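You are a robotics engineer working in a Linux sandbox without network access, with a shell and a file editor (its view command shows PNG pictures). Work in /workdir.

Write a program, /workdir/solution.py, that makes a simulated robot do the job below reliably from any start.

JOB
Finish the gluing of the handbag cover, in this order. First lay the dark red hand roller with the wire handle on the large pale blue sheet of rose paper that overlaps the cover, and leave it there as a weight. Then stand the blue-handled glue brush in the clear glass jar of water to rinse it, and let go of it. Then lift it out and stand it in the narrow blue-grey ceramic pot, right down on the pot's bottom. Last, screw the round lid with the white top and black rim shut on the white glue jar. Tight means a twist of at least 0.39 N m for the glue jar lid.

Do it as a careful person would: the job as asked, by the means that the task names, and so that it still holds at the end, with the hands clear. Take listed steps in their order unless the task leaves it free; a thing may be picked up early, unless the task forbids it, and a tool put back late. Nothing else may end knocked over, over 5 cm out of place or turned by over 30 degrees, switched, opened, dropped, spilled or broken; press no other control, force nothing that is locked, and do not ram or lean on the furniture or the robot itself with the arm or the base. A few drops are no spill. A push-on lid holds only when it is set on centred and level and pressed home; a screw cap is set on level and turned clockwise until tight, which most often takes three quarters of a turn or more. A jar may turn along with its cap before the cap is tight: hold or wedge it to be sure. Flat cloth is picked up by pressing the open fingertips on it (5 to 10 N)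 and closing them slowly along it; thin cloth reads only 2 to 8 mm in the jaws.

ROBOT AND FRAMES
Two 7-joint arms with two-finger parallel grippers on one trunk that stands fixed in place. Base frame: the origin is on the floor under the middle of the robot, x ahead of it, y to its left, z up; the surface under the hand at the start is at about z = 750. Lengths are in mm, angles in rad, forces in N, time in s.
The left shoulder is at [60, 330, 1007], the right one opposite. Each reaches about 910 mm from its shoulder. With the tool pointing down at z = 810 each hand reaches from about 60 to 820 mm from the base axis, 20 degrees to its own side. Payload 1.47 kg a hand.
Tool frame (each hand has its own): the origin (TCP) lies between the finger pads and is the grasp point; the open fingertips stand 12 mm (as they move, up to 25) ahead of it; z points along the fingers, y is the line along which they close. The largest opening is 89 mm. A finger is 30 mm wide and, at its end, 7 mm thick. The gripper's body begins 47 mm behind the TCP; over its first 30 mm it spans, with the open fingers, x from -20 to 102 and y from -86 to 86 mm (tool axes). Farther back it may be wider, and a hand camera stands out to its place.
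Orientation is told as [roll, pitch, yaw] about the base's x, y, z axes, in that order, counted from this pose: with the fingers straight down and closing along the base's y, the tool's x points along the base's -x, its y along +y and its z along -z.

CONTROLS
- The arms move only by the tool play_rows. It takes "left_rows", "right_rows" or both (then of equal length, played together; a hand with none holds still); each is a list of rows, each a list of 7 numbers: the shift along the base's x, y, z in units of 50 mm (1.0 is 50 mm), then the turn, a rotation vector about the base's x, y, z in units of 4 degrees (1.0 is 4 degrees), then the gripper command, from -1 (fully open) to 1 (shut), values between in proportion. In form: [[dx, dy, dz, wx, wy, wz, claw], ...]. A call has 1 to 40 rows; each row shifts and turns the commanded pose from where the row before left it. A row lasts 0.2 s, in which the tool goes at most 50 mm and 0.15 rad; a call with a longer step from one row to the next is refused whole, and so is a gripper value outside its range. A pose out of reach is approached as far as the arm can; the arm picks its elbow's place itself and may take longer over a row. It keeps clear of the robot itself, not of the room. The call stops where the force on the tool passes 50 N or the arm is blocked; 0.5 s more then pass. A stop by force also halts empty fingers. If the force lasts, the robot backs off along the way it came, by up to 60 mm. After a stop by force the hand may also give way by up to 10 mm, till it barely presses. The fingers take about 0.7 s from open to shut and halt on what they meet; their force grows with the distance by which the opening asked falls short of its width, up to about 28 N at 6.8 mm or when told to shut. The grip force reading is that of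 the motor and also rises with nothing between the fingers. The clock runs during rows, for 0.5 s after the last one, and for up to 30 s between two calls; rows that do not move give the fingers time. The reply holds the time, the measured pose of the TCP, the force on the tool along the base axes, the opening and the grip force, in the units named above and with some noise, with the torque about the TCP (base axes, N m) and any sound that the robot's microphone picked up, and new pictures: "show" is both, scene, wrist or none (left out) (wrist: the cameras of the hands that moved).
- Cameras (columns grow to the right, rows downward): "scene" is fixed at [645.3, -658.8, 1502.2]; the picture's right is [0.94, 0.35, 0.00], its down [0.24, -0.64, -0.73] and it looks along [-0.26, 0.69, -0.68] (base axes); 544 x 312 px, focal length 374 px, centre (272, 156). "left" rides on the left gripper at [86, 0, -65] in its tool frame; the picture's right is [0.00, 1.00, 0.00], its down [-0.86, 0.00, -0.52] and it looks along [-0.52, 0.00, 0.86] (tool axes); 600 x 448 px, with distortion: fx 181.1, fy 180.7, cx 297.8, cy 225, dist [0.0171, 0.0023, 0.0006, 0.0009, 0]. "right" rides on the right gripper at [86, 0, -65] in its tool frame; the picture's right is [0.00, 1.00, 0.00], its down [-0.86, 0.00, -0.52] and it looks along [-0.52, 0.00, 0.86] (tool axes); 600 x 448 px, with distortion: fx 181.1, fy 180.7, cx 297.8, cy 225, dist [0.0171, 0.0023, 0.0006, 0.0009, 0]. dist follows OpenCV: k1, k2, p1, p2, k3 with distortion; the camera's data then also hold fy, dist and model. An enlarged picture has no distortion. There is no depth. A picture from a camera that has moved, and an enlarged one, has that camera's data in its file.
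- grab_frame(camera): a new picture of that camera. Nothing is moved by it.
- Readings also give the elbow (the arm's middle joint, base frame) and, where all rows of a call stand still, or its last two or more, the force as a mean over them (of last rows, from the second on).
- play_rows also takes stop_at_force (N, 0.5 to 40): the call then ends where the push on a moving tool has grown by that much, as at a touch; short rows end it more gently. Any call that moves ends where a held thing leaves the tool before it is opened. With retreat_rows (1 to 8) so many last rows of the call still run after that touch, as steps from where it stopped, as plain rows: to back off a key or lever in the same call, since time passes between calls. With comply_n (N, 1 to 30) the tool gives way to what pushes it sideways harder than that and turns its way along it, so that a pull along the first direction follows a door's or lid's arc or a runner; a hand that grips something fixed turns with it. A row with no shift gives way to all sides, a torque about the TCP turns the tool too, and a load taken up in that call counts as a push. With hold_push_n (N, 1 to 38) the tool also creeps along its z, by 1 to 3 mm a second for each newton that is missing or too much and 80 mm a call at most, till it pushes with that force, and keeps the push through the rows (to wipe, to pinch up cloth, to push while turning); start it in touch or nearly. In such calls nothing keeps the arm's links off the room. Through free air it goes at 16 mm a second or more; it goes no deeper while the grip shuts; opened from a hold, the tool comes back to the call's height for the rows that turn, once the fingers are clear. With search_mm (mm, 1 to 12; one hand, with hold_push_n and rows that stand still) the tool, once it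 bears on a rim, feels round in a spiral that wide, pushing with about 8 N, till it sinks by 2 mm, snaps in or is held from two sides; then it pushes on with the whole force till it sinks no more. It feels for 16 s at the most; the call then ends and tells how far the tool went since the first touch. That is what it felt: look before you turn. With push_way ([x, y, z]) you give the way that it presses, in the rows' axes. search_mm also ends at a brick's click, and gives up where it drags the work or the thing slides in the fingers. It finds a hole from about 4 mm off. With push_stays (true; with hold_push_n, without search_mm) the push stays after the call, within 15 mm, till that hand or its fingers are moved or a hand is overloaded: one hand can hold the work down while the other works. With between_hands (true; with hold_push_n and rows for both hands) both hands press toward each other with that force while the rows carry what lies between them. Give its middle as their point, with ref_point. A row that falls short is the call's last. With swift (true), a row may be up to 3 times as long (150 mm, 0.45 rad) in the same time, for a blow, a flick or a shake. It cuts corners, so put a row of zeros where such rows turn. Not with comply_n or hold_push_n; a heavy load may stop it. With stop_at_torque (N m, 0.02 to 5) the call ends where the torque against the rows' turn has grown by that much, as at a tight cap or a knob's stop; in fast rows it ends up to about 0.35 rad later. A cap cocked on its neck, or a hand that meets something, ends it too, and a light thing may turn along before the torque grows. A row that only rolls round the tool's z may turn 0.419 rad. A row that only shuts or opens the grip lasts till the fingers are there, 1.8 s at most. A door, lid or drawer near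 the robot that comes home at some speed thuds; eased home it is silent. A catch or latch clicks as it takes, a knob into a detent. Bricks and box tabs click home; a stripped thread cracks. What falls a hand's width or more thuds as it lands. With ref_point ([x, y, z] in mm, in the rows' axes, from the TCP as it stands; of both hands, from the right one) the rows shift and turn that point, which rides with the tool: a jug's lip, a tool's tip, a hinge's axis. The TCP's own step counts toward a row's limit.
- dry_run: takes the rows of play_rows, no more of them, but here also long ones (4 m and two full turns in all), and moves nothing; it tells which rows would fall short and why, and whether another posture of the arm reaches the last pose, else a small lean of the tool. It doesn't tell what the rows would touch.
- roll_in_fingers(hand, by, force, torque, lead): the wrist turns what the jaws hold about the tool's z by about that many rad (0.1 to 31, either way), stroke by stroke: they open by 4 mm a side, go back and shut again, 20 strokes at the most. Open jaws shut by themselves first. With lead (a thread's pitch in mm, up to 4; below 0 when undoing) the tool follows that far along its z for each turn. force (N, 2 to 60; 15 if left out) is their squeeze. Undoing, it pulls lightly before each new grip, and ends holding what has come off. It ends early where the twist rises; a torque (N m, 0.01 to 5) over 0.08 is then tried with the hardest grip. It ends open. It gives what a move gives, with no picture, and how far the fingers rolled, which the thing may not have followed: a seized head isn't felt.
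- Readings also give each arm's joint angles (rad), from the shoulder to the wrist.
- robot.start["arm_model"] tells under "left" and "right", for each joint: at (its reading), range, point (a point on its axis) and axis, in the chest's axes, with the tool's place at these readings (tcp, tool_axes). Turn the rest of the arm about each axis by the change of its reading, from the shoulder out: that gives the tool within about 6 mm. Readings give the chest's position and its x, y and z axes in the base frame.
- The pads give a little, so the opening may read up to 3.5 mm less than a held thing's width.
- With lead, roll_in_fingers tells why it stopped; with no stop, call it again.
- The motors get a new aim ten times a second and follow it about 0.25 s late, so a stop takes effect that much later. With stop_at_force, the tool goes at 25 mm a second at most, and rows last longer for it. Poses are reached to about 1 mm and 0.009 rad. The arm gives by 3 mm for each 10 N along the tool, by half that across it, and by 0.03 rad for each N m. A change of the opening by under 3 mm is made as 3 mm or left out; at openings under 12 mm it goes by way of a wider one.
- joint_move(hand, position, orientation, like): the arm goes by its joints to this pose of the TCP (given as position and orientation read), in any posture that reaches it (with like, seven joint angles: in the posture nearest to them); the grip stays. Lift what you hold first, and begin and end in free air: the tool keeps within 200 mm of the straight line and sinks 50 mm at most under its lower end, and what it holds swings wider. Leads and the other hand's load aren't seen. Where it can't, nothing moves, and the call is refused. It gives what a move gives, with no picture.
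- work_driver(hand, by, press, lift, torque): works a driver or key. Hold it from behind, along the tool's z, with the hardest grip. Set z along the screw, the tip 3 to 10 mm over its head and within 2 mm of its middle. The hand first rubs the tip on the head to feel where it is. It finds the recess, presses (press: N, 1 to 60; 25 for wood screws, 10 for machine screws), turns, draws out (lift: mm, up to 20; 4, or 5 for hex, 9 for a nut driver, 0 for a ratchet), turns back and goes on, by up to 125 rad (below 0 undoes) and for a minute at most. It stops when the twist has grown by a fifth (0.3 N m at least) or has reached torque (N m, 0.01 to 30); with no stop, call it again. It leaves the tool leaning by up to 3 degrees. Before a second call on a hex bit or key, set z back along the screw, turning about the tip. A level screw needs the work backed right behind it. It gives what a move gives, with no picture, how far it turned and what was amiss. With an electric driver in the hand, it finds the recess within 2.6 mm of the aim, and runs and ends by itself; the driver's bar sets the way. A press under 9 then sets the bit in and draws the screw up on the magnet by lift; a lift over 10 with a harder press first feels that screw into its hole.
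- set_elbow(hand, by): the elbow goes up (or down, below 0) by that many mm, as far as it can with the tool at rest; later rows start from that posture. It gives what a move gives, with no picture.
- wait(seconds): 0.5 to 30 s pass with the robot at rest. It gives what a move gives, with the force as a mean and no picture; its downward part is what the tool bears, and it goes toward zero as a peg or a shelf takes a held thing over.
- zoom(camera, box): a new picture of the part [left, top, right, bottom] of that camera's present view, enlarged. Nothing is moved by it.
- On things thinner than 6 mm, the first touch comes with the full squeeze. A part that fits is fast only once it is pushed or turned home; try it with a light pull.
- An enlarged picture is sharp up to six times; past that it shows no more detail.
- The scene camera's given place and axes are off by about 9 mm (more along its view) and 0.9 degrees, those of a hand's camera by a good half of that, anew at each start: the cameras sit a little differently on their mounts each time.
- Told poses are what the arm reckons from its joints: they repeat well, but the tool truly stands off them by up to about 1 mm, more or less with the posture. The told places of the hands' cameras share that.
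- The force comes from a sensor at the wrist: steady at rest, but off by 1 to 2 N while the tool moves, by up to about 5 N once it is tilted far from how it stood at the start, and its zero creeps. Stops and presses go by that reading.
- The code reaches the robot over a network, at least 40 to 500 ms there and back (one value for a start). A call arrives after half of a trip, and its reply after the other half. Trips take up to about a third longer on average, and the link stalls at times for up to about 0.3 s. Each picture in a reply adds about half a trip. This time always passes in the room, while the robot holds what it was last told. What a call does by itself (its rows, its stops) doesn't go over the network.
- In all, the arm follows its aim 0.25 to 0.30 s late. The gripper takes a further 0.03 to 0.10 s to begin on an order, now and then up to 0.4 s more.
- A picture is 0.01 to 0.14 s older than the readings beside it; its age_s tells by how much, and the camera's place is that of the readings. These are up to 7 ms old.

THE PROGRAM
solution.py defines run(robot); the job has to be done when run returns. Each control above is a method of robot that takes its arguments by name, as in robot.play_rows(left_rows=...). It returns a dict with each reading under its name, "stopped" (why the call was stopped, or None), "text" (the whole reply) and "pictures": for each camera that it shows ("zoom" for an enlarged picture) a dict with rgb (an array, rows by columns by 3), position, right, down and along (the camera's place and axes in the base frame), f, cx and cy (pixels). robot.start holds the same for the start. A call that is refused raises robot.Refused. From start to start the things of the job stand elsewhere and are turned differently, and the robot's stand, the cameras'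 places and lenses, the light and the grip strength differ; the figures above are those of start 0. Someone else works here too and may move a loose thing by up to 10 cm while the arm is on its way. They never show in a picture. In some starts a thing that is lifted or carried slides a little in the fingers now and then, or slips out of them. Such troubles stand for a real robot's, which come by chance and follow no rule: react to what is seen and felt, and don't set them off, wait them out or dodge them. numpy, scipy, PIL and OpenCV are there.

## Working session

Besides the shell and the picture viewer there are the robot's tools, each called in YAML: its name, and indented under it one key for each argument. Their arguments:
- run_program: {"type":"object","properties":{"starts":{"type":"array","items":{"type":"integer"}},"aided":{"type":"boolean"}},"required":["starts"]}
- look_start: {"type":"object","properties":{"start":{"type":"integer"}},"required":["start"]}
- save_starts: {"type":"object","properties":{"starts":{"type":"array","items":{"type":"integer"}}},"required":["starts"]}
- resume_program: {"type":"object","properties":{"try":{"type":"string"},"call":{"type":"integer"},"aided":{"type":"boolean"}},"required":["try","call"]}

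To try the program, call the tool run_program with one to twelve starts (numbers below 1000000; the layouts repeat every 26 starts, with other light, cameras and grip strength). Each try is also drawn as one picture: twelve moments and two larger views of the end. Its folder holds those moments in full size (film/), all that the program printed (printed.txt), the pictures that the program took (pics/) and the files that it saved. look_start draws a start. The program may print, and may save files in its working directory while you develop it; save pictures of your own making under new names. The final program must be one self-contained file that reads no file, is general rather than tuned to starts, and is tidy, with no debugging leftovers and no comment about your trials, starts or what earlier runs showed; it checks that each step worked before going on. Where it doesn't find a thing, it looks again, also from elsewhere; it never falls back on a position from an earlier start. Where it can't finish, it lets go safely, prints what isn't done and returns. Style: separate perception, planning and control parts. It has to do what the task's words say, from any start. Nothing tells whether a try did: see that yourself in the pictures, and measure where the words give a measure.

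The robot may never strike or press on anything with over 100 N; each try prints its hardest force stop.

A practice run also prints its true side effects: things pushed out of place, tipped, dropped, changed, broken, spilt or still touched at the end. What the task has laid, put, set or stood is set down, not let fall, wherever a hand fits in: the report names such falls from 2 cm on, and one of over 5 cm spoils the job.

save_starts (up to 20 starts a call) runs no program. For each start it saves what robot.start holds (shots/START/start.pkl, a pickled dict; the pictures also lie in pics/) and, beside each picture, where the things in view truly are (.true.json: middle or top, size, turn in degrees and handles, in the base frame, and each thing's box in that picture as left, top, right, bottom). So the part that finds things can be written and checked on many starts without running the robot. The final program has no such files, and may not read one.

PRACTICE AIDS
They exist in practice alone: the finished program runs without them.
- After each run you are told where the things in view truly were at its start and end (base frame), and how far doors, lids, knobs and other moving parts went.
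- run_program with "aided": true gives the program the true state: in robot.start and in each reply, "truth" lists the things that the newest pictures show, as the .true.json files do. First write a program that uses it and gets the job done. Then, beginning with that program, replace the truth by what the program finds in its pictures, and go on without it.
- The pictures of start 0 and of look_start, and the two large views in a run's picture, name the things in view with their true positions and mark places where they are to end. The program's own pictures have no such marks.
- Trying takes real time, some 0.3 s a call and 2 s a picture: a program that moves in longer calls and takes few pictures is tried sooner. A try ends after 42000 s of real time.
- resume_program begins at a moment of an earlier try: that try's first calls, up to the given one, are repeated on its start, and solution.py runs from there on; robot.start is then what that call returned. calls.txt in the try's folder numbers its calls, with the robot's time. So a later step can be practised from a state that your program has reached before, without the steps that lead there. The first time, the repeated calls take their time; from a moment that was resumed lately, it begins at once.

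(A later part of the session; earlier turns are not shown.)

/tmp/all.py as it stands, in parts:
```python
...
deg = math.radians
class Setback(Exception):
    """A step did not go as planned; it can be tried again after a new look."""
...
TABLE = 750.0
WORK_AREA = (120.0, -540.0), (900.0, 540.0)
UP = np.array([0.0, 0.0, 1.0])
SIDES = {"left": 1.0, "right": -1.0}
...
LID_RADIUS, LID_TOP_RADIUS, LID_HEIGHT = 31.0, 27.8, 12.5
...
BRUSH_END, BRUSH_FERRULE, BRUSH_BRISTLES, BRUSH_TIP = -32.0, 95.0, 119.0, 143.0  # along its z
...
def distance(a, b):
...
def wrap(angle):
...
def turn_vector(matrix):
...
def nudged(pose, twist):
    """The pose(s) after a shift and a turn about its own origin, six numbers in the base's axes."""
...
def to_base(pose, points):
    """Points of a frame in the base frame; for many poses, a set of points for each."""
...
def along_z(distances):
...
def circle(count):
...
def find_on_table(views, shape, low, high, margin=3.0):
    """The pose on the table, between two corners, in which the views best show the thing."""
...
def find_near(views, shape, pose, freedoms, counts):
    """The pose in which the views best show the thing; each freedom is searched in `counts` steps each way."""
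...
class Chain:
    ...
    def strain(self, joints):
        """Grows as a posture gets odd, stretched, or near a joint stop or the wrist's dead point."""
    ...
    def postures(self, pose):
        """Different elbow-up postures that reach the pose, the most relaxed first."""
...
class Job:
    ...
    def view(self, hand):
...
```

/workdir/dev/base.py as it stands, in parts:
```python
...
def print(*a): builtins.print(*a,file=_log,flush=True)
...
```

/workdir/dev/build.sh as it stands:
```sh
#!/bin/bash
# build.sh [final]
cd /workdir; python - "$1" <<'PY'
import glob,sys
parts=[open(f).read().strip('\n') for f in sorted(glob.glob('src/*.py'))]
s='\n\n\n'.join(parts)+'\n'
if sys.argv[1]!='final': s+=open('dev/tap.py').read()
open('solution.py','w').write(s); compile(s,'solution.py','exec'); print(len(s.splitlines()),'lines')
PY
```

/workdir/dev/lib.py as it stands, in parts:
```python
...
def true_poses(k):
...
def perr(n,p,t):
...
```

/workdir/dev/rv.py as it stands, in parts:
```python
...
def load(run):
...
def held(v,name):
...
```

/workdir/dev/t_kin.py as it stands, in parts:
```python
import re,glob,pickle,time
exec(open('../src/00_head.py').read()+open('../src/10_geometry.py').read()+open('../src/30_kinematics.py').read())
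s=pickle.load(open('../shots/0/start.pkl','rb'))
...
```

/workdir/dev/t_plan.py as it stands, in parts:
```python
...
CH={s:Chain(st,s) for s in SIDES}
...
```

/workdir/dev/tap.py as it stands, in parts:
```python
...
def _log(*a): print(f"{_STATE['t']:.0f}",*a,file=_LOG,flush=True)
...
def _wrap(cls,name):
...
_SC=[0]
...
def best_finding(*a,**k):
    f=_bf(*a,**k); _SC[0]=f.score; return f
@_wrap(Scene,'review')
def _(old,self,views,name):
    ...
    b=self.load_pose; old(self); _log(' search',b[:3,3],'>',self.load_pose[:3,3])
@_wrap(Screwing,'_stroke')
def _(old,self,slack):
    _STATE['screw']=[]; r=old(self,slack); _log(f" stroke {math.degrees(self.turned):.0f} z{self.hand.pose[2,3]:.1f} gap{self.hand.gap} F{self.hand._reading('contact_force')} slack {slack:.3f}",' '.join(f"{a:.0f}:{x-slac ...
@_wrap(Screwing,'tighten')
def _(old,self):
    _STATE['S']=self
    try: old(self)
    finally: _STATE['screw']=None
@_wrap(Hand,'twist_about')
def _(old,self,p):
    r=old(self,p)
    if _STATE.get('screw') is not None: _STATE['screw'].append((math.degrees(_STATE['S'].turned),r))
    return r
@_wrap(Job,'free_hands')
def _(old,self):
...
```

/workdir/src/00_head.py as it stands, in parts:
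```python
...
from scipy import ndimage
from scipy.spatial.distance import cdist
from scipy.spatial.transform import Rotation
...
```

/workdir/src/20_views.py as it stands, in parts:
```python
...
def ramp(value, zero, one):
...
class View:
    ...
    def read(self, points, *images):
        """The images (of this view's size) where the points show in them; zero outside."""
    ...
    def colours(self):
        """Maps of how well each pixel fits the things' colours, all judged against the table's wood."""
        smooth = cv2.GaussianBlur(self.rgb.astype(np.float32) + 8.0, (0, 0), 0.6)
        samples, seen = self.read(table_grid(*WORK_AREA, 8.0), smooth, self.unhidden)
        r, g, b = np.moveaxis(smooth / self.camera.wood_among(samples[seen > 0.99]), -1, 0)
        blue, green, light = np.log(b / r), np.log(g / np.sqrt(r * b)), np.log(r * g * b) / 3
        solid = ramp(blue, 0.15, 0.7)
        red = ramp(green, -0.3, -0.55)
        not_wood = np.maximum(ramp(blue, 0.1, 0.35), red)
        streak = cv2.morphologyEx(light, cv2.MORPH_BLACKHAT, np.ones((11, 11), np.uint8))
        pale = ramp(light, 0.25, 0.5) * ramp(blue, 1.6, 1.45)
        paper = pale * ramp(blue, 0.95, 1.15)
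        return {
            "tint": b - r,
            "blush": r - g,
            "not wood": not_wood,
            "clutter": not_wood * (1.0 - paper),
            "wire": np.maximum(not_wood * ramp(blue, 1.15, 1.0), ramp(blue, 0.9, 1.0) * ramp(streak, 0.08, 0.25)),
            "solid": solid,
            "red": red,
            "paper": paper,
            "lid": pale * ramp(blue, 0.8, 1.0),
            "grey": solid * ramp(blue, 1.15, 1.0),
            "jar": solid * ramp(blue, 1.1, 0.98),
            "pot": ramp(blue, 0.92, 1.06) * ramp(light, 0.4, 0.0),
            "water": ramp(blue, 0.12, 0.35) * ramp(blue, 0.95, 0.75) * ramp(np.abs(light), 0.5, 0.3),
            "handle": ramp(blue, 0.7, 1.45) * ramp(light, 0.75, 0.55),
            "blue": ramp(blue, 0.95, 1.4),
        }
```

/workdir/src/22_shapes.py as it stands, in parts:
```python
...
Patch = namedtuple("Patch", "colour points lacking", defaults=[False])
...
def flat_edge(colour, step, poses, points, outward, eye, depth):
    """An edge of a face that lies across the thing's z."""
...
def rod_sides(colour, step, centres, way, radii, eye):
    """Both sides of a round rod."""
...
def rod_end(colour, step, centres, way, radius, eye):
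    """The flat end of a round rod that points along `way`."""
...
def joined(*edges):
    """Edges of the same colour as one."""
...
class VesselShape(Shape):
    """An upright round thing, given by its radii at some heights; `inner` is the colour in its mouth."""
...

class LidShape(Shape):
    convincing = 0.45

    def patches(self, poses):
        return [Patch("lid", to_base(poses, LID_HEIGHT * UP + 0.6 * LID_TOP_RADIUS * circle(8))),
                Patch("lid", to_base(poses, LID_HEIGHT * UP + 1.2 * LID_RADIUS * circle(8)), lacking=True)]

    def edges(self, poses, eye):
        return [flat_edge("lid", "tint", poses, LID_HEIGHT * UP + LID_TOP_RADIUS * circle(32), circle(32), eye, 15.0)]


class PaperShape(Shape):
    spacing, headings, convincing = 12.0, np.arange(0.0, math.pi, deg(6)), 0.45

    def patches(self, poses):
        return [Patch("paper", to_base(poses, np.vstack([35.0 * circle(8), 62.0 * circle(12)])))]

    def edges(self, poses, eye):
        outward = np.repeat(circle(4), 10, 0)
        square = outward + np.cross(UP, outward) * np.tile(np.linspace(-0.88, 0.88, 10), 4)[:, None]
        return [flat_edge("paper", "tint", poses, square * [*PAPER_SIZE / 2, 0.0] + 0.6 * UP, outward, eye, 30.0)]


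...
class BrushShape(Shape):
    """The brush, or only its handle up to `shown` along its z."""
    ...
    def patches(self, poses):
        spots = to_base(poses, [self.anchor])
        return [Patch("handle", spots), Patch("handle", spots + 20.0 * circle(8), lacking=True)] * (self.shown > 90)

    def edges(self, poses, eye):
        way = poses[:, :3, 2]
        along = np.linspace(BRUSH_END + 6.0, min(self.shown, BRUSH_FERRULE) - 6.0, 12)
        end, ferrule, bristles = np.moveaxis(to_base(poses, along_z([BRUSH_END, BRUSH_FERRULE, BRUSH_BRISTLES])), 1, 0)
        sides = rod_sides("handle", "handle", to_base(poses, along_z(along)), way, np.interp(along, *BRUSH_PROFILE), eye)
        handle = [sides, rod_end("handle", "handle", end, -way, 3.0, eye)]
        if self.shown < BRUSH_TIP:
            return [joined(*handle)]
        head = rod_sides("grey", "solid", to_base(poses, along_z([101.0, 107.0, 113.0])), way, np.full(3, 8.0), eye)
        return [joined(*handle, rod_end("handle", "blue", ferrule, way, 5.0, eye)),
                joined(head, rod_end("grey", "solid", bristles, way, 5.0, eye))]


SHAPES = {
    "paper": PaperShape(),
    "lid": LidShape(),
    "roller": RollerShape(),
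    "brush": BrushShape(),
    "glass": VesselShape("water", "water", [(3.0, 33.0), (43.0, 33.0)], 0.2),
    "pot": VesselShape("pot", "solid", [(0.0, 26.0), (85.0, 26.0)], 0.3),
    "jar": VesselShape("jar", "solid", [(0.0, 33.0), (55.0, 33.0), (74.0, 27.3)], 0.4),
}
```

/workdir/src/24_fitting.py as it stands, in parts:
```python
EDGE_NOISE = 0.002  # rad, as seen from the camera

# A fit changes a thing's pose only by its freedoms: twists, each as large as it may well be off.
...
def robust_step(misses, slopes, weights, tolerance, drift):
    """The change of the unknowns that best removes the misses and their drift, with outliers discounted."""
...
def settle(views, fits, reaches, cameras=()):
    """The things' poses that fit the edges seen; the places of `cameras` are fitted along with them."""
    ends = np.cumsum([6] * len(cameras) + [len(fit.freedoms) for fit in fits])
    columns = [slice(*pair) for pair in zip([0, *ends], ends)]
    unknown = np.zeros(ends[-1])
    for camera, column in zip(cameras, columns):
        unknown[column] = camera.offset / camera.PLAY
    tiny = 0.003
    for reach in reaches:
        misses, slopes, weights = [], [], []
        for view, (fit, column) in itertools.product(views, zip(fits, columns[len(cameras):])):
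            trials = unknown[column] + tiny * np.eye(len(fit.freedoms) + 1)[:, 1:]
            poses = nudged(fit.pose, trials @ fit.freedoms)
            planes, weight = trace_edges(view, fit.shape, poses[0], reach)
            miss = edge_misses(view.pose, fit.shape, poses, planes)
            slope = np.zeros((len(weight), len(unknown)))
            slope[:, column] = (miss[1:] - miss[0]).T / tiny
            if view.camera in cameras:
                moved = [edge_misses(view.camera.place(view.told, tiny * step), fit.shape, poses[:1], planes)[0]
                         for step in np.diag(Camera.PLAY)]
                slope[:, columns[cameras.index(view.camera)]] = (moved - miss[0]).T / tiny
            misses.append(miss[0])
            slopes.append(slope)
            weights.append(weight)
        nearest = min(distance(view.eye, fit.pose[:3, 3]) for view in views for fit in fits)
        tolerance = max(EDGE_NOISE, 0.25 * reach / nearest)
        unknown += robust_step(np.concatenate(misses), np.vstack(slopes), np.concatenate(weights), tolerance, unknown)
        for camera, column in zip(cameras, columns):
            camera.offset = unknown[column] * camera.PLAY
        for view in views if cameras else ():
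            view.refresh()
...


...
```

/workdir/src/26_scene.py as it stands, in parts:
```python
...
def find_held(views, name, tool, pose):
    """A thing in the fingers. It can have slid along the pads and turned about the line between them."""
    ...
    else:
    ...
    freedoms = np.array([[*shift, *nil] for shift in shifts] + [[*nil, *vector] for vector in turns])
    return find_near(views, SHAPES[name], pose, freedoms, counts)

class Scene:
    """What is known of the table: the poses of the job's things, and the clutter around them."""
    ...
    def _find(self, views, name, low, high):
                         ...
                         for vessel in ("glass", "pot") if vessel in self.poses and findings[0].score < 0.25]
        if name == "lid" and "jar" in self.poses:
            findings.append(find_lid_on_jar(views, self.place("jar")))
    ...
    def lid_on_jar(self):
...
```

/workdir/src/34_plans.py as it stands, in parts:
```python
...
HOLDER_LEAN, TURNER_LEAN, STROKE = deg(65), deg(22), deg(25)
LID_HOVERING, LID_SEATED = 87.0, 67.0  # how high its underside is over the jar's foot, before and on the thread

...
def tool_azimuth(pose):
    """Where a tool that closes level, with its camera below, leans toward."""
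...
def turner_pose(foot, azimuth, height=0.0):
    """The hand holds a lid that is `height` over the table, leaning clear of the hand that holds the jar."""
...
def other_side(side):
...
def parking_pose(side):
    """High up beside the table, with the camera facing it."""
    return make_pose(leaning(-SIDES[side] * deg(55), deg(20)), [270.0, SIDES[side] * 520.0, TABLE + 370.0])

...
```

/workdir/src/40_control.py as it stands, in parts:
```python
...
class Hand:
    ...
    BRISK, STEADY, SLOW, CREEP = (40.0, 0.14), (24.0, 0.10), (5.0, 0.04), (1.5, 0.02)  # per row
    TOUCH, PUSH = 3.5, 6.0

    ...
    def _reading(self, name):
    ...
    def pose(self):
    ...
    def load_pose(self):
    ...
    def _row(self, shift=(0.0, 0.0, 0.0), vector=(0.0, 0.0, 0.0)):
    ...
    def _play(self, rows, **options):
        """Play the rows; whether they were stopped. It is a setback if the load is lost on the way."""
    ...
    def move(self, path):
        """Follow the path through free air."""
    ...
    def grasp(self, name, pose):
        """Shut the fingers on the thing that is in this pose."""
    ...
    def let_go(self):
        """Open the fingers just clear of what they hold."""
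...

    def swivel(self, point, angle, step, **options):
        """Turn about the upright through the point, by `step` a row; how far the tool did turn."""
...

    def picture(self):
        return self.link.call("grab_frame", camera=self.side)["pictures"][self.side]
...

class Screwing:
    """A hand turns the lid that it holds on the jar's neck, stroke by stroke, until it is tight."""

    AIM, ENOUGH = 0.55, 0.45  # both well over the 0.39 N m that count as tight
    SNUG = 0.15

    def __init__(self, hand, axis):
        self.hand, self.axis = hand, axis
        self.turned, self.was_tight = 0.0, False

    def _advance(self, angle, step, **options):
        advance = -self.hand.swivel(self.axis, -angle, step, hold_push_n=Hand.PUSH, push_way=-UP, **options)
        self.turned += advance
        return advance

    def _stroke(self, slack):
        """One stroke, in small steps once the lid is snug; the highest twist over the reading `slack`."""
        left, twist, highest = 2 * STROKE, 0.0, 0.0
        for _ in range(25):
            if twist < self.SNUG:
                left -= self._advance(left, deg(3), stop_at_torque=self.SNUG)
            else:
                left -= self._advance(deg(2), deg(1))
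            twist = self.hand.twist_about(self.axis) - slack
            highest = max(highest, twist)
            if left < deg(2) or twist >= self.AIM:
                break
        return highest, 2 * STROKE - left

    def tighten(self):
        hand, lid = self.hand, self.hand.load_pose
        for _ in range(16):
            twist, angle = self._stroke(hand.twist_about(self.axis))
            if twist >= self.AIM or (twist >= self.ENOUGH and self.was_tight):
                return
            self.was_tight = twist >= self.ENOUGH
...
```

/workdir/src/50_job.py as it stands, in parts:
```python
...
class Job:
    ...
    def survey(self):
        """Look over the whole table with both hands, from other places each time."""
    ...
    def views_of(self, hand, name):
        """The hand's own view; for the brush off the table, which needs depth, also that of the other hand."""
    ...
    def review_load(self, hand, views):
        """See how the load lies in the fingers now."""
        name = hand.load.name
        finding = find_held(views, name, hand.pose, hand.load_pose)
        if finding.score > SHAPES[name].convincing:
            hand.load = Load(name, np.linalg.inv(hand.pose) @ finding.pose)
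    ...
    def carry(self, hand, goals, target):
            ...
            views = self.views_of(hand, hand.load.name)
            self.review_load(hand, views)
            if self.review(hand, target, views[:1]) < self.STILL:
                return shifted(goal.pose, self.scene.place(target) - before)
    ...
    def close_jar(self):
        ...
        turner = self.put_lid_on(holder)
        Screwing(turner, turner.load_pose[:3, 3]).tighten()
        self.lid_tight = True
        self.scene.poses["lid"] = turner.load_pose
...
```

View /workdir/v/rv.png

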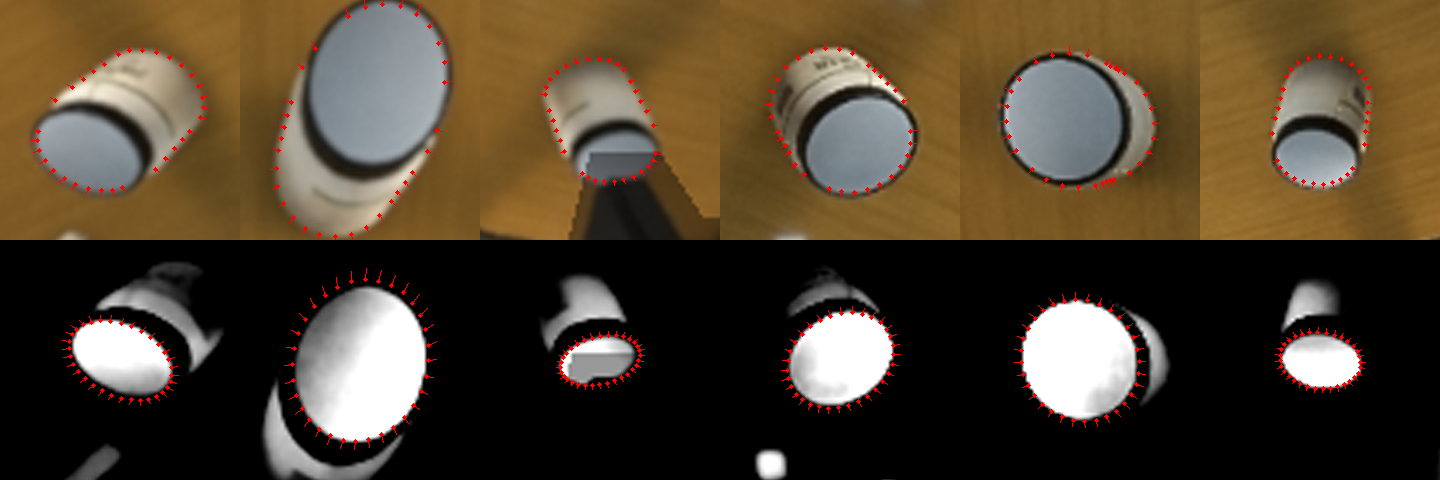

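```bash
cd /workdir && python - <<'EOF'
def edit(p,*pairs):
    s=open(p).read()
    for a,b in pairs:
        assert s.count(a)==1,(p,a,s.count(a)); s=s.replace(a,b)
    open(p,'w').write(s)
open('dev/ed.py','w').write('''def edit(p,*pairs):
    p='/workdir/'+p; s=open(p).read()
    for a,b in pairs:
        if isinstance(a,tuple):
            assert s.count(a[0])==1,(p,a,s.count(a[0])); i=s.index(a[0]); j=s.index(a[1],i+1) if a[1] else len(s); s=s[:i]+b+s[j:]
        else:
            assert s.count(a)==1,(p,a,s.count(a)); s=s.replace(a,b)
    open(p,'w').write(s)
''')
import sys; sys.path.insert(0,'dev')
from ed import edit
edit('src/20_views.py',('''"grey": solid * ramp(blue, 1.15, 1.0),''','''"shaded lid": ramp(light, -0.8, -0.35) * ramp(blue, 0.65, 0.9),
            "grey": solid * ramp(blue, 1.25, 1.08),'''))
edit('src/22_shapes.py',
(('class LidShape','class PaperShape'),'''class LidShape(Shape):
    def __init__(self, colour, convincing):
        self.colour, self.convincing = colour, convincing

    def patches(self, poses):
        return [Patch("lid", to_base(poses, LID_HEIGHT * UP + 0.6 * LID_TOP_RADIUS * circle(8))),
                Patch("lid", to_base(poses, LID_HEIGHT * UP + 1.2 * LID_RADIUS * circle(8)), lacking=True)] * (self.colour == "lid")

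    def edges(self, poses, eye):
        return [flat_edge(self.colour, "tint", poses, LID_HEIGHT * UP + LID_TOP_RADIUS * circle(32), circle(32), eye, 15.0)]


'''),
('* (self.shown > 90)','* (self.shown == BRUSH_TIP)'),
(('        if self.shown < BRUSH_TIP:','SHAPES = {'),'''        if self.shown >= BRUSH_FERRULE:
            handle.append(rod_end("handle", "blue", ferrule, way, 5.0, eye))
        if self.shown < BRUSH_TIP:
            return [joined(*handle)]
        head = rod_sides("grey", "solid", to_base(poses, along_z([101.0, 107.0, 113.0])), way, np.full(3, 9.0), eye)
        return [joined(*handle), joined(head, rod_end("grey", "solid", bristles, way, 5.0, eye))]


'''),
('"lid": LidShape(),','"lid": LidShape("lid", 0.55),'),
('''(74.0, 27.3)], 0.4),
}''','''(74.0, 27.3)], 0.4),
}
CLOSED_JAR = VesselShape("lid", "solid", [(0.0, 33.0), (55.0, 33.0), (77.0, 30.0)], 0.4)
HELD_SHAPES = {"brush": BrushShape(shown=BRUSH_FERRULE), "lid": LidShape("shaded lid", 0.25)}'''))
edit('src/26_scene.py',
('return find_near(views, SHAPES[name], pose, freedoms, counts)','return find_near(views, HELD_SHAPES[name], pose, freedoms, counts)'),
('''        if name == "lid" and "jar" in self.poses:''','''        if name == "jar":
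            findings.append(find_on_table(views, CLOSED_JAR, low, high))
        if name == "lid" and "jar" in self.poses:'''))
edit('src/40_control.py',
(('    def swivel','    def picture'),'''    def twist(self, point, angle, **options):
        """Turn clockwise about the upright through the point, pushing down lightly; whether that was stopped."""
        count = math.ceil(angle / deg(3))
        return self._play([self._row(vector=-UP * angle / count)] * count + [self._row()], hold_push_n=self.PUSH,
                          push_way=-UP, ref_point=point - self.pose[:3, 3], **options)

    def torque_about(self, point):
        """The torque on the tool about the upright through the point."""
        lever = (self.pose[:3, 3] - point) / 1000.0
        return (self._reading("wrist_torque") + np.cross(lever, self._reading("contact_force")))[2]

'''),
('TOUCH, PUSH = 3.5, 6.0','TOUCH, PUSH = 3.5, 5.0'),
(('class Screwing',None),'''class Screwing:
    """A hand turns the lid that sits on the jar's neck, stroke by stroke, until it is tight."""

    SNUG, ENOUGH, AIM = 0.13, 0.45, 0.54  # N m; 0.39 count as tight
    COARSE, FINE = deg(12.5), deg(2)

    def __init__(self, hand, lid, grip):
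        """`lid` is the lid's pose, and `grip` the hand's at the start of each stroke."""
        self.hand, self.lid, self.grip = hand, lid, grip
        self.snug = False

    def tighten(self):
        """Two strokes running have to show the twist, so that it cannot come from a hand meeting something."""
        twists = [0.0]
        while min(twists[-2:]) < self.ENOUGH:
            if len(twists) > 16:
                raise Setback("the lid does not get tight")
            twists.append(self._stroke())

    def _stroke(self):
        """Take a new grip and turn, in small steps once the lid is snug; the highest twist."""
        hand, axis = self.hand, self.lid[:3, 3]
        hand.let_go()
        hand.move([self.grip])
        slack = hand.torque_about(axis)
        hand.grasp("lid", self.lid)
        left, twists = 2 * STROKE, [0.0] * 4
        while left > deg(0.5) and twists[-1] < self.AIM and not self.ENOUGH < twists[-4] > twists[-1] - 0.02:
            step = min(left, self.FINE if self.snug else self.COARSE)
            stopped = hand.twist(axis, step, stop_at_torque=self.AIM if self.snug else 0.3)
            twists.append(hand.torque_about(axis) - slack)
            self.snug = self.snug or stopped or twists[-1] > self.SNUG
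            left -= step
        return max(twists)
'''))
edit('src/34_plans.py',("LID_HOVERING, LID_SEATED = 87.0, 67.0  # how high its underside is over the jar's foot, before and on the thread",
"LID_HOVERING, LID_SEATED, LID_HALF_ON = 87.0, 67.0, 65.5  # heights of its underside over the jar's foot"))
edit('src/50_job.py',
('''        Screwing(turner, turner.load_pose[:3, 3]).tighten()
''','''        grip = turner_pose(turner.load_pose[:3, 3], tool_azimuth(holder.pose) + STROKE, LID_HALF_ON)
        Screwing(turner, turner.load_pose, grip).tighten()
'''),
('''        finding = find_held(views, name, hand.pose, hand.load_pose)
        if finding.score > SHAPES[name].convincing:''','''        finding = find_held(views, name, hand.pose, hand.load_pose)
        if finding.score > HELD_SHAPES[name].convincing:'''),
('''            self.review_load(hand, views)
            if self.review''','''            if hand.load.name in HELD_SHAPES:
                self.review_load(hand, views)
            if self.review'''))
edit('dev/tap.py',
(("@_wrap(Screwing,'_stroke')","@_wrap(Job,'free_hands')"),'''@_wrap(Screwing,'_stroke')
def _(old,self):
    _STATE['screw']=S=[0]; h=self.hand
    try: return old(self)
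    finally:
        _STATE['screw']=None; o=_STATE['job'].hands[other_side(h.side)]
        if len(S)>1: _log(f" stroke z{h.pose[2,3]:.1f} gap{h.gap}/{o.gap} F{h._reading('contact_force')} slack {S[1][1]:.2f} other {o.torque_about(self.lid[:3,3]):.2f}",' '.join(f"{math.degrees(wrap(S[1][0]-a)):.0f}:{x-S[1][1]:.2f}" for a,x in S[2:]))
@_wrap(Hand,'torque_about')
def _(old,self,p):
    r=old(self,p)
    if _STATE.get('screw'): _STATE['screw'].append((tool_azimuth(self.pose),r))
    return r
'''))
EOF
cd dev; cat > t_c3.py <<'EOF'
from rv import *
V=load('009_start0')
def err(n,p,v):
    t=v.rec['truth'][{'brush':'glue brush','lid':'glue jar lid'}[n]]; return to_base(p,{'brush':55.5*UP,'lid':6.25*UP}[n])-t['centre']
for i in (10,13,12):
    f=best_finding([V[i]],SHAPES['brush'],held(V[10],'brush')[None],SHAPES['brush'].freedoms); print(i,round(f.score,2),err('brush',f.pose,V[i]))
for I,n in (([16,18],'brush'),([16],'brush'),([30,32],'brush'),([30],'brush'),([41],'lid')):
    v=V[I[0]]; p=held(v,n)
    for tw in ([0,0],[5,0.15],[-5,-0.2]):
        p0=nudged(p,np.r_[v.tool[:3,0]*tw[0]*(1 if n=='lid' else 0.3),v.tool[:3,1]*tw[1]])
        f=find_held([V[i] for i in I],n,v.tool,p0); print(I,tw,round(f.score,2),err(n,f.pose,v),np.degrees(turn_vector(f.pose[:3,:3]@p[:3,:3].T))@v.tool[:3,:3])
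for a in (42,48,60):
    S=Scene(); S.survey(V[a:a+6]); print({n:p[:3,3].round() for n,p in S.poses.items() if n in('jar','lid')},S.lid_on_jar())
M=pickle.load(open('mounts.pkl','rb'))
for k in range(13):
    W=views_of(k,M[k]); T=true_poses(k); f=find_on_table(W,SHAPES['brush'],*WORK_AREA); g=find_on_table(W,CLOSED_JAR,*WORK_AREA); print(k,round(f.score,2),perr('brush',f.pose,T['brush']),round(g.score,2),end=' | ')
EOF
python t_c3.py; ./build.sh
```

```text
10 0.47 [-1.2 -1.4  0.3]
13 0.46 [-0.5 -1.8  0.3]
12 0.48 [ 0.3 -7.3  0.3]
[16, 18] [0, 0] 0.67 [ 1.6 -0.2  0.7] [-0.   1.3  0.1]
[16, 18] [5, 0.15] 0.67 [ 1.5 -0.1  0.7] [-0.   1.3 -0. ]
[16, 18] [-5, -0.2] 0.67 [ 1.5 -0.2  0.7] [-0.   1.3  0.1]
[16] [0, 0] 0.78 [ 8.3  2.  -3.9] [-0.  -5.5  0.2]
[16] [5, 0.15] 0.79 [27.8  8.  23.1] [-0.3 24.6  1.5]
[16] [-5, -0.2] 0.79 [ 8.1  2.  -2.1] [-0.  -4.3  0.1]
[30, 32] [0, 0] 0.49 [ -3.4 -13.4 -20.8] [  0.3 -20.5  -0.3]
[30, 32] [5, 0.15] 0.5 [ -3.4 -13.5 -11. ] [-0.3 -2.2  0.2]
[30, 32] [-5, -0.2] 0.49 [ -3.6 -14.1 -12.5] [-0.2 -3.8  0.1]
[30] [0, 0] 0.78 [ -3.1 -12.  -35.1] [  0.8 -37.   -0.9]
[30] [5, 0.15] 0.8 [ -3.  -11.6 -38. ] [  0.8 -40.8  -1.3]
[30] [-5, -0.2] 0.79 [ -3.1 -11.9 -37. ] [  0.9 -39.1  -0.8]
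[41] [0, 0] 0.6 [ 1.6 -1.9 -0.6] [-0. -0. -0.]
[41] [5, 0.15] 0.6 [ 1.6 -1.7 -0.6] [ 0. -0. -0.]
[41] [-5, -0.2] 0.6 [ 1.6 -1.8 -0.6] [-0. -0. -0.]
{'jar': array([390., -71., 750.]), 'lid': array([390., -71., 812.])} True
{'jar': array([390., -70., 750.]), 'lid': array([389., -71., 812.])} True
{'jar': array([390., -70., 750.]), 'lid': array([389., -70., 812.])} True
0 0.3 [-1.4 -1.2 -0.9] 0.14 | 1 0.31 [-1.7 -2.4  0.1] 0.16 | 2 0.31 [-0.7 -2.7  0.3] 0.12 | 3 0.28 [-1.   0.4 -0.4] 0.14 | 4 0.27 [-1.9 -1.  -1.1] 0.16 | 5 0.33 [-1.  -1.5  0.1] 0.19 | 6 0.3 [-2.4 -0.5 -0.1] 0.18 | 7 0.29 [-0.3 -3.  -0.3] 0.17 | 8 0.27 [-1.9 -1.3 -1.3] 0.17 | 9 0.31 [-0.2 -1.9 -0.3] 0.16 | 10 0.27 [-0.9 -4.1 -0.4] 0.16 | 11 0.3 [-1.6 -2.1 -0. ] 0.14 | 12 0.31 [-1.7 -0.2 -0.5] 0.16 | 1888 lines
```

```bash
cd /workdir/dev && python - <<'EOF'
from ed import edit
edit('src/24_fitting.py',
('EDGE_NOISE = 0.002  # rad, as seen from the camera','EDGE_NOISE = 0.002  # rad, as seen from the camera\nHALO = 0.5  # by about this much light and shade make a whole outline look wider or narrower'),
('''            misses.append(miss[0])
''','''            misses.append(miss[0])
            halos.append(np.full((len(weight), 1), HALO / distance(view.eye, fit.pose[:3, 3])))
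'''),
('misses, slopes, weights = [], [], []','misses, slopes, halos, weights = [], [], [], []'),
('''        unknown += robust_step(np.concatenate(misses), np.vstack(slopes), np.concatenate(weights), tolerance, unknown)
''','''        slopes = np.hstack([np.vstack(slopes), block_diag(*halos)])
        drift = np.pad(unknown, (0, len(halos)))
        unknown += robust_step(np.concatenate(misses), slopes, np.concatenate(weights), tolerance, drift)[:len(unknown)]
'''))
edit('src/00_head.py',('from scipy.spatial.distance','from scipy.linalg import block_diag\nfrom scipy.spatial.distance'))
edit('src/22_shapes.py',
(('        if self.shown >= BRUSH_FERRULE:','SHAPES = {'),'''        collar = rod_end("handle", "blue", ferrule, way, 5.0, eye)
        if self.shown < BRUSH_TIP:
            return [joined(*handle)] + [collar] * (self.shown == BRUSH_FERRULE)
        head = rod_sides("grey", "solid", to_base(poses, along_z([101.0, 107.0, 113.0])), way, np.full(3, 9.0), eye)
        return [joined(*handle, collar), joined(head, rod_end("grey", "solid", bristles, way, 5.0, eye))]


'''))
edit('src/26_scene.py',
('''    return find_near(views, HELD_SHAPES[name], pose, freedoms, counts)''','''    unmoved = best_finding(views, HELD_SHAPES[name], pose[None], 0.1 * freedoms)
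    slid = find_near(views, HELD_SHAPES[name], pose, freedoms, counts)
    return slid if slid.score > 1.3 * unmoved.score else unmoved'''))
edit('src/34_plans.py',('deg(55), deg(20)), [270.0, SIDES[side] * 520.0, TABLE + 370.0]','deg(60), deg(42)), [300.0, SIDES[side] * 500.0, TABLE + 400.0]'))
edit('dev/tap.py',("@_wrap(Scene,'review')","_fh=find_held\ndef find_held(*a):\n    f=_fh(*a); _SC[0]=f.score; return f\n@_wrap(Scene,'review')"))
EOF
python t_c3.py | head -19;  python -c "
from t_plan import *
for s in SIDES: print(np.round(CH[s].postures(parking_pose(s)),2), CH[s].strain(CH[s].postures(parking_pose(s))))"; python t_cal.py 2>&1 | tail -14 | cut -c1-200; ./build.sh
```

```text
10 0.45 [-0.2 -0.2  0.3]
13 0.41 [ 0.2 -0.7  0.3]
12 0.48 [ 0.3 -6.1  0.3]
[16, 18] [0, 0] 0.28 [ 0.8 -0.3  0.7] [-0.   0.6  0.1]
[16, 18] [5, 0.15] 0.28 [ 0.7 -0.3  0.7] [0.  0.5 0.1]
[16, 18] [-5, -0.2] 0.29 [ 0.9 -0.3  0.7] [-0.1  0.7  0.4]
[16] [0, 0] 0.45 [-1.5 -1.   2. ] [-0.   2.5  0.1]
[16] [5, 0.15] 0.46 [-3.1 -1.5  2.8] [0.  3.6 0.1]
[16] [-5, -0.2] 0.35 [4.4 0.8 0.5] [-0.1  2.4  0.5]
[30, 32] [0, 0] 0.53 [-1.1 -2.9 -2.7] [-0.  -2.5  0. ]
[30, 32] [5, 0.15] 0.54 [-0.8 -1.8 -1.7] [-0.  -2.1  0. ]
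[30, 32] [-5, -0.2] 0.52 [-1.3 -4.1 -3.7] [-0.  -2.6  0. ]
[30] [0, 0] 0.74 [-1.1 -3.  -3. ] [-0.  -2.8  0. ]
[30] [5, 0.15] 0.73 [-0.8 -1.5 -1. ] [-0.  -1.6  0. ]
[30] [-5, -0.2] 0.64 [ -1.9  -6.8 -16.8] [  0.3 -19.9  -0.2]
[41] [0, 0] 0.6 [ 0.9 -0.7 -1.2] [-0. -0. -0.]
[41] [5, 0.15] 0.6 [ 1.5 -2.2 -0.6] [0.  1.5 0. ]
[41] [-5, -0.2] 0.57 [ 0.1  0.9 -1.8] [ 0.  -2.5  0. ]
{'jar': array([390., -71., 750.]), 'lid': array([390., -71., 812.])} True
[[ 0.  -0.7 -0.8  2.1  0.3  1.7  1.5]
 [-0.4 -0.5 -0.5  2.   0.5  1.8  1.3]
 [-1.1 -0.4 -0.1  2.   0.6  1.9  1.1]] [0.1 0.1 0.3]
[[ 0.  -0.7 -0.8  2.1  0.3  1.7  1.5]
 [-0.4 -0.5 -0.5  2.   0.5  1.8  1.3]
 [-1.1 -0.4 -0.1  2.   0.6  1.9  1.1]] [0.1 0.1 0.3]
6 2.1 1.5 [ 0.2  0.2  3.6  0.4  0.3 -0. ] [-0.8  5.5 -1.5 -0.2  0.4 -0.2]
     paper 0.84[-1.6 -1.  -0.2] lid 1.00[-2.8  0.8] roller 0.53[-3.7 -0.2 -1. ] brush 0.31[-2.3  0.5 -0.1] glass 0.39[-0.4  1. ] pot 0.81[-1.8 -1.1] jar 0.77[-2.1  0. ]
7 2.0 1.4 [ 0.4 -0.2 -7.1  0.1  0.2  0. ] [-3.6 -0.5 11.4 -0.  -0.3  0.3]
     paper 0.78[ 0.5 -0.9 -0.1] lid 0.95[-0.6  0.2] roller 0.49[-0.9  0.6 -0.4] brush 0.31[-0.3 -1.4 -0.6] glass 0.72[1.5 0.3] pot 0.70[-0.8 -0.5] jar 0.91[0.1 0.4]
8 2.1 1.4 [-2.  -1.3 -3.1  0.  -0.1  0. ] [-3.3  3.8  0.1 -0.1 -0.2 -0.1]
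     paper 0.84[ 1.2 -0.6 -0.3] lid 1.00[-0.4 -0.2] roller 0.57[-0.5 -0.8 -1.8] brush 0.31[-1.2  0.1 -0.6] glass 0.78[0.7 1.4] pot 0.77[-0.7  0.2] jar 0.86[-1.  -1.8]
9 2.2 1.6 [ 1.6  2.5  4.7 -0.   0.1  0. ] [ 1.3  1.2 15.  -0.4 -0.1 -0.1]
     paper 0.82[-0.8 -0.4  0. ] lid 0.99[-1.1  2.3] roller 0.49[-2.4  1.2 -0.9] brush 0.34[ 0.6 -0.7 -0.1] glass 0.47[0.2 0.8] pot 0.78[0.9 1.8] jar 0.91[0.7 1.3]
10 2.1 1.4 [-3.3  1.6 -9.7 -0.   0.9  0.1] [ 2.2  0.7 -6.1 -0.2  0.5 -0.7]
     paper 0.85[-1.  -0.2  0.3] lid 0.99[0.1 1.4] roller 0.50[-1.1  1.  -0.9] brush 0.28[-0.9 -2.5  0.1] glass 0.76[-0.7 -0.9] pot 0.69[ 1.8 -3.3] jar 0.83[ 1.  -2.6]
11 1.9 1.3 [-1.6  5.9 -3.3 -0.3  0.3 -0.2] [-1.7 -1.1  4.8 -0.1  0.4 -0.6]
     paper 0.86[-1.2 -0.4  0.2] lid 0.98[-0.8  1.6] roller 0.57[-1.5  0.6 -0.7] brush 0.33[-0.5 -1.1 -0.1] glass 0.75[-1.2 -0.3] pot 0.81[-0.8 -0.3] jar 0.76[-0.2 -1.5]
12 2.0 1.5 [ -0.6   2.4 -17.2   0.2  -0.   -0. ] [ 1.3  0.4 -4.1  0.1  0.5  0.2]
     paper 0.84[ 0.8 -0.7 -0.3] lid 0.98[-1.4 -0.3] roller 0.53[-1.6 -0.2 -0.8] brush 0.32[-1.5  1.1 -0.5] glass 0.57[-0.  0.] pot 0.70[-2.4  0. ] jar 0.93[-1.6 -0.4]
1897 lines
```

run_program:
  starts: [1,2,3,4]
  aided: true

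```text
start 1: the program ran to its end; ended at 411 s after 214 calls; force stops 0; side effects: none; picture: runs/010_start1/film.png
truly, at the start (base frame, mm): brayer middle [597.0, -90.0, 753.0], turned -78.0 degrees; rose paper middle [618.0, 147.0, 751.0], its own corners [[502.0, 203.0, 750.0], [527.0, 57.0, 750.0], [734.0, 92.0, 750.0], [709.0, 238.0, 751.0]], 100% lying open; glue brush middle [320.0, -97.0, 757.0], turned 0.0 degrees; rinse jar top [283.0, 65.0, 755.0], turned -108.0 degrees; brush pot top [405.0, -177.0, 755.0], turned -35.0 degrees; glue jar middle [443.0, 36.0, 787.0], turned 103.0 degrees; brush pot middle [405.0, -177.0, 792.0], turned -35.0 degrees; rinsing jar middle [283.0, 65.0, 797.0], turned -108.0 degrees; bone folder middle [535.0, -284.0, 753.0], turned -76.0 degrees; ink dauber middle [630.0, -240.0, 783.0], turned -90.0 degrees; rubber stamp middle [640.0, -325.0, 763.0], turned -78.0 degrees; brayer roller middle [647.0, -79.0, 761.0], turned to 0.0 degrees (shut 0.0, open 360.0); eraser middle [595.0, -405.0, 756.0], turned -20.0 degrees; glue jar lid middle [710.0, -164.0, 756.0], turned -90.0 degrees; rubber stamp middle [705.0, -345.0, 763.0], turned -98.0 degrees; handbag cover middle [641.0, 175.0, 750.0], turned -80.0 degrees
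truly, at the end (base frame, mm): brayer middle [603.0, 144.0, 754.0], turned -78.0 degrees; rose paper middle [618.0, 147.0, 751.0], its own corners [[502.0, 202.0, 750.0], [527.0, 56.0, 750.0], [734.0, 92.0, 750.0], [709.0, 238.0, 751.0]], 100% lying open; glue brush middle [404.0, -194.0, 841.0], turned -4.0 degrees; rinse jar top [283.0, 65.0, 755.0], turned -108.0 degrees; brush pot top [405.0, -177.0, 755.0], turned -35.0 degrees; glue jar middle [442.0, 36.0, 787.0], turned 101.0 degrees
truly, parts that move: brayer roller turns from 0 (shut) to 360 (open) degrees: 0 at the start, -9.6 to 0 on the way, -4.9 at the end; handbag cover spine turns from 90 (shut) to 0 (open) degrees: -0.4 at the start, -0.4 to -0.4 on the way, -0.4 at the end; handbag cover back panel turns from 90 (shut) to 0 (open) degrees: -7.8 at the start, -7.8 to -7.8 on the way, -7.8 at the end; handbag cover top strip turns from 90 (shut) to 0 (open) degrees: 97.9 at the start, 97.9 to 97.9 on the way, 97.9 at the end; handbag cover flap turns from 90 (shut) to 0 (open) degrees: 90.3 at the start, 90.3 to 90.3 on the way, 90.3 at the end
Setback: the None is not to be seen.
The job is done.

start 2: the program ran to its end; ended at 344 s after 182 calls; force stops 0; side effects: none; picture: runs/010_start2/film.png
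truly, at the start (base frame, mm): brayer middle [547.0, -90.0, 753.0], turned -78.0 degrees; rose paper middle [568.0, 147.0, 751.0], its own corners [[452.0, 203.0, 750.0], [477.0, 57.0, 750.0], [684.0, 92.0, 750.0], [659.0, 238.0, 751.0]], 100% lying open; glue brush middle [270.0, -97.0, 757.0], turned 0.0 degrees; rinse jar top [391.0, 223.0, 755.0], turned -143.0 degrees; brush pot top [211.0, -258.0, 755.0], turned -22.0 degrees; glue jar middle [381.0, -100.0, 787.0], turned -10.0 degrees; bone folder middle [485.0, -284.0, 753.0], turned -76.0 degrees; ink dauber middle [580.0, -240.0, 783.0], turned -90.0 degrees; rinsing jar middle [391.0, 223.0, 797.0], turned -143.0 degrees; rubber stamp middle [590.0, -325.0, 763.0], turned -78.0 degrees; brush pot middle [211.0, -258.0, 792.0], turned -22.0 degrees; eraser middle [545.0, -405.0, 756.0], turned -20.0 degrees; brayer roller middle [597.0, -79.0, 761.0], turned to 0.0 degrees (shut 0.0, open 360.0); glue jar lid middle [660.0, -164.0, 756.0], turned -90.0 degrees; rubber stamp middle [655.0, -345.0, 763.0], turned -98.0 degrees; card tag middle [515.0, -485.0, 750.0], turned -84.0 degrees
truly, at the end (base frame, mm): brayer middle [554.0, 145.0, 754.0], turned -79.0 degrees; rose paper middle [568.0, 147.0, 751.0], its own corners [[452.0, 202.0, 750.0], [477.0, 57.0, 750.0], [684.0, 92.0, 750.0], [659.0, 238.0, 751.0]], 100% lying open; glue brush middle [201.0, -272.0, 840.0], turned -39.0 degrees; rinse jar top [391.0, 223.0, 755.0], turned -143.0 degrees; brush pot top [211.0, -258.0, 755.0], turned -22.0 degrees; glue jar middle [380.0, -100.0, 787.0], turned -10.0 degrees; brush pot middle [211.0, -258.0, 792.0], turned -22.0 degrees
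truly, parts that move: brayer roller turns from 0 (shut) to 360 (open) degrees: 0 at the start, -8.9 to 0 on the way, -7.2 at the end; handbag cover spine turns from 90 (shut) to 0 (open) degrees: -0.4 at the start, -0.4 to -0.4 on the way, -0.4 at the end; handbag cover back panel turns from 90 (shut) to 0 (open) degrees: -7.8 at the start, -7.8 to -7.8 on the way, -7.8 at the end; handbag cover top strip turns from 90 (shut) to 0 (open) degrees: 97.9 at the start, 97.9 to 97.9 on the way, 97.9 at the end; handbag cover flap turns from 90 (shut) to 0 (open) degrees: 90.3 at the start, 90.3 to 90.3 on the way, 90.3 at the end
The job is done.

start 3: the program ran to its end; ended at 369 s after 192 calls; force stops 0; side effects: none; picture: runs/010_start3/film.png
truly, at the start (base frame, mm): brayer middle [547.0, -90.0, 753.0], turned -78.0 degrees; rose paper middle [568.0, 147.0, 751.0], its own corners [[452.0, 203.0, 750.0], [477.0, 57.0, 750.0], [684.0, 92.0, 750.0], [659.0, 238.0, 751.0]], 100% lying open; glue brush middle [270.0, -97.0, 757.0], turned 0.0 degrees; rinse jar top [271.0, 174.0, 755.0], turned -177.0 degrees; brush pot top [340.0, -358.0, 755.0], turned -130.0 degrees; glue jar middle [351.0, 12.0, 787.0], turned -149.0 degrees; rinsing jar middle [271.0, 174.0, 797.0], turned -177.0 degrees; handbag cover middle [591.0, 175.0, 750.0], turned -80.0 degrees; bone folder middle [485.0, -284.0, 753.0], turned -76.0 degrees; ink dauber middle [580.0, -240.0, 783.0], turned -90.0 degrees; brush pot middle [340.0, -358.0, 792.0], turned -130.0 degrees; handbag cover spine middle [580.0, 238.0, 751.0], turned to -0.4 degrees (shut 90.0, open 0.0); handbag cover back panel middle [569.0, 297.0, 757.0], turned to -7.8 degrees (shut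 90.0, open 0.0); brayer roller middle [597.0, -79.0, 761.0], turned to 0.0 degrees (shut 0.0, open 360.0); rubber stamp middle [590.0, -325.0, 763.0], turned -78.0 degrees; glue jar lid middle [660.0, -164.0, 756.0], turned -90.0 degrees
truly, at the end (base frame, mm): brayer middle [552.0, 144.0, 754.0], turned -78.0 degrees; rose paper middle [568.0, 147.0, 751.0], its own corners [[452.0, 202.0, 750.0], [477.0, 56.0, 750.0], [684.0, 92.0, 750.0], [659.0, 238.0, 751.0]], 100% lying open; glue brush middle [347.0, -373.0, 841.0], turned 20.0 degrees; rinse jar top [271.0, 174.0, 755.0], turned -177.0 degrees; brush pot top [340.0, -358.0, 755.0], turned -130.0 degrees; glue jar middle [352.0, 12.0, 787.0], turned -149.0 degrees; brush pot middle [340.0, -358.0, 792.0], turned -130.0 degrees
truly, parts that move: handbag cover spine turns from 90 (shut) to 0 (open) degrees: -0.4 at the start, -0.4 to -0.4 on the way, -0.4 at the end; handbag cover back panel turns from 90 (shut) to 0 (open) degrees: -7.8 at the start, -7.8 to -7.8 on the way, -7.8 at the end; brayer roller turns from 0 (shut) to 360 (open) degrees: 0 at the start, -9.9 to 0 on the way, -6.8 at the end; handbag cover top strip turns from 90 (shut) to 0 (open) degrees: 97.9 at the start, 97.9 to 97.9 on the way, 97.9 at the end; handbag cover flap turns from 90 (shut) to 0 (open) degrees: 90.3 at the start, 90.3 to 90.3 on the way, 90.3 at the end; green card leaf turns from 180 (shut) to 0 (open) degrees: 158 at the start, 158 to 158 on the way, 158 at the end
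The job is done.

start 4: the program ran to its end; ended at 353 s after 183 calls; force stops 0; side effects: none; picture: runs/010_start4/film.png
truly, at the start (base frame, mm): brayer middle [597.0, 10.0, 753.0], turned -78.0 degrees; rose paper middle [618.0, 247.0, 751.0], its own corners [[502.0, 303.0, 750.0], [527.0, 157.0, 750.0], [734.0, 192.0, 750.0], [709.0, 338.0, 751.0]], 100% lying open; glue brush middle [320.0, 3.0, 757.0], turned 0.0 degrees; rinse jar top [380.0, 205.0, 755.0], turned -51.0 degrees; brush pot top [445.0, -350.0, 755.0], turned -29.0 degrees; glue jar middle [313.0, -166.0, 787.0], turned -110.0 degrees; rinsing jar middle [380.0, 205.0, 797.0], turned -51.0 degrees; brush pot middle [445.0, -350.0, 792.0], turned -29.0 degrees; bone folder middle [535.0, -184.0, 753.0], turned -76.0 degrees; eraser middle [595.0, -305.0, 756.0], turned -20.0 degrees; ink dauber middle [630.0, -140.0, 783.0], turned -90.0 degrees; card tag middle [565.0, -385.0, 750.0], turned -84.0 degrees; rubber stamp middle [640.0, -225.0, 763.0], turned -78.0 degrees; brayer roller middle [647.0, 21.0, 761.0], turned to 0.0 degrees (shut 0.0, open 360.0); handbag cover middle [641.0, 275.0, 750.0], turned -80.0 degrees
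truly, at the end (base frame, mm): brayer middle [600.0, 244.0, 754.0], turned -78.0 degrees; rose paper middle [618.0, 247.0, 751.0], its own corners [[502.0, 302.0, 750.0], [527.0, 156.0, 750.0], [734.0, 192.0, 750.0], [709.0, 338.0, 751.0]], 100% lying open; glue brush middle [454.0, -364.0, 842.0], turned 30.0 degrees; rinse jar top [380.0, 205.0, 755.0], turned -51.0 degrees; brush pot top [445.0, -350.0, 755.0], turned -29.0 degrees; glue jar middle [314.0, -164.0, 787.0], turned -109.0 degrees; brush pot middle [445.0, -350.0, 792.0], turned -29.0 degrees
truly, parts that move: brayer roller turns from 0 (shut) to 360 (open) degrees: 0 at the start, -6.7 to 0 on the way, -4.6 at the end; handbag cover spine turns from 90 (shut) to 0 (open) degrees: -0.4 at the start, -0.4 to -0.4 on the way, -0.4 at the end; handbag cover back panel turns from 90 (shut) to 0 (open) degrees: -7.8 at the start, -7.8 to -7.8 on the way, -7.8 at the end; green card leaf turns from 180 (shut) to 0 (open) degrees: 158 at the start, 158 to 158 on the way, 158 at the end; handbag cover flap turns from 90 (shut) to 0 (open) degrees: 90.3 at the start, 90.3 to 90.3 on the way, 90.3 at the end; handbag cover top strip turns from 90 (shut) to 0 (open) degrees: 97.9 at the start, 97.9 to 97.9 on the way, 97.9 at the end
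The job is done.
```

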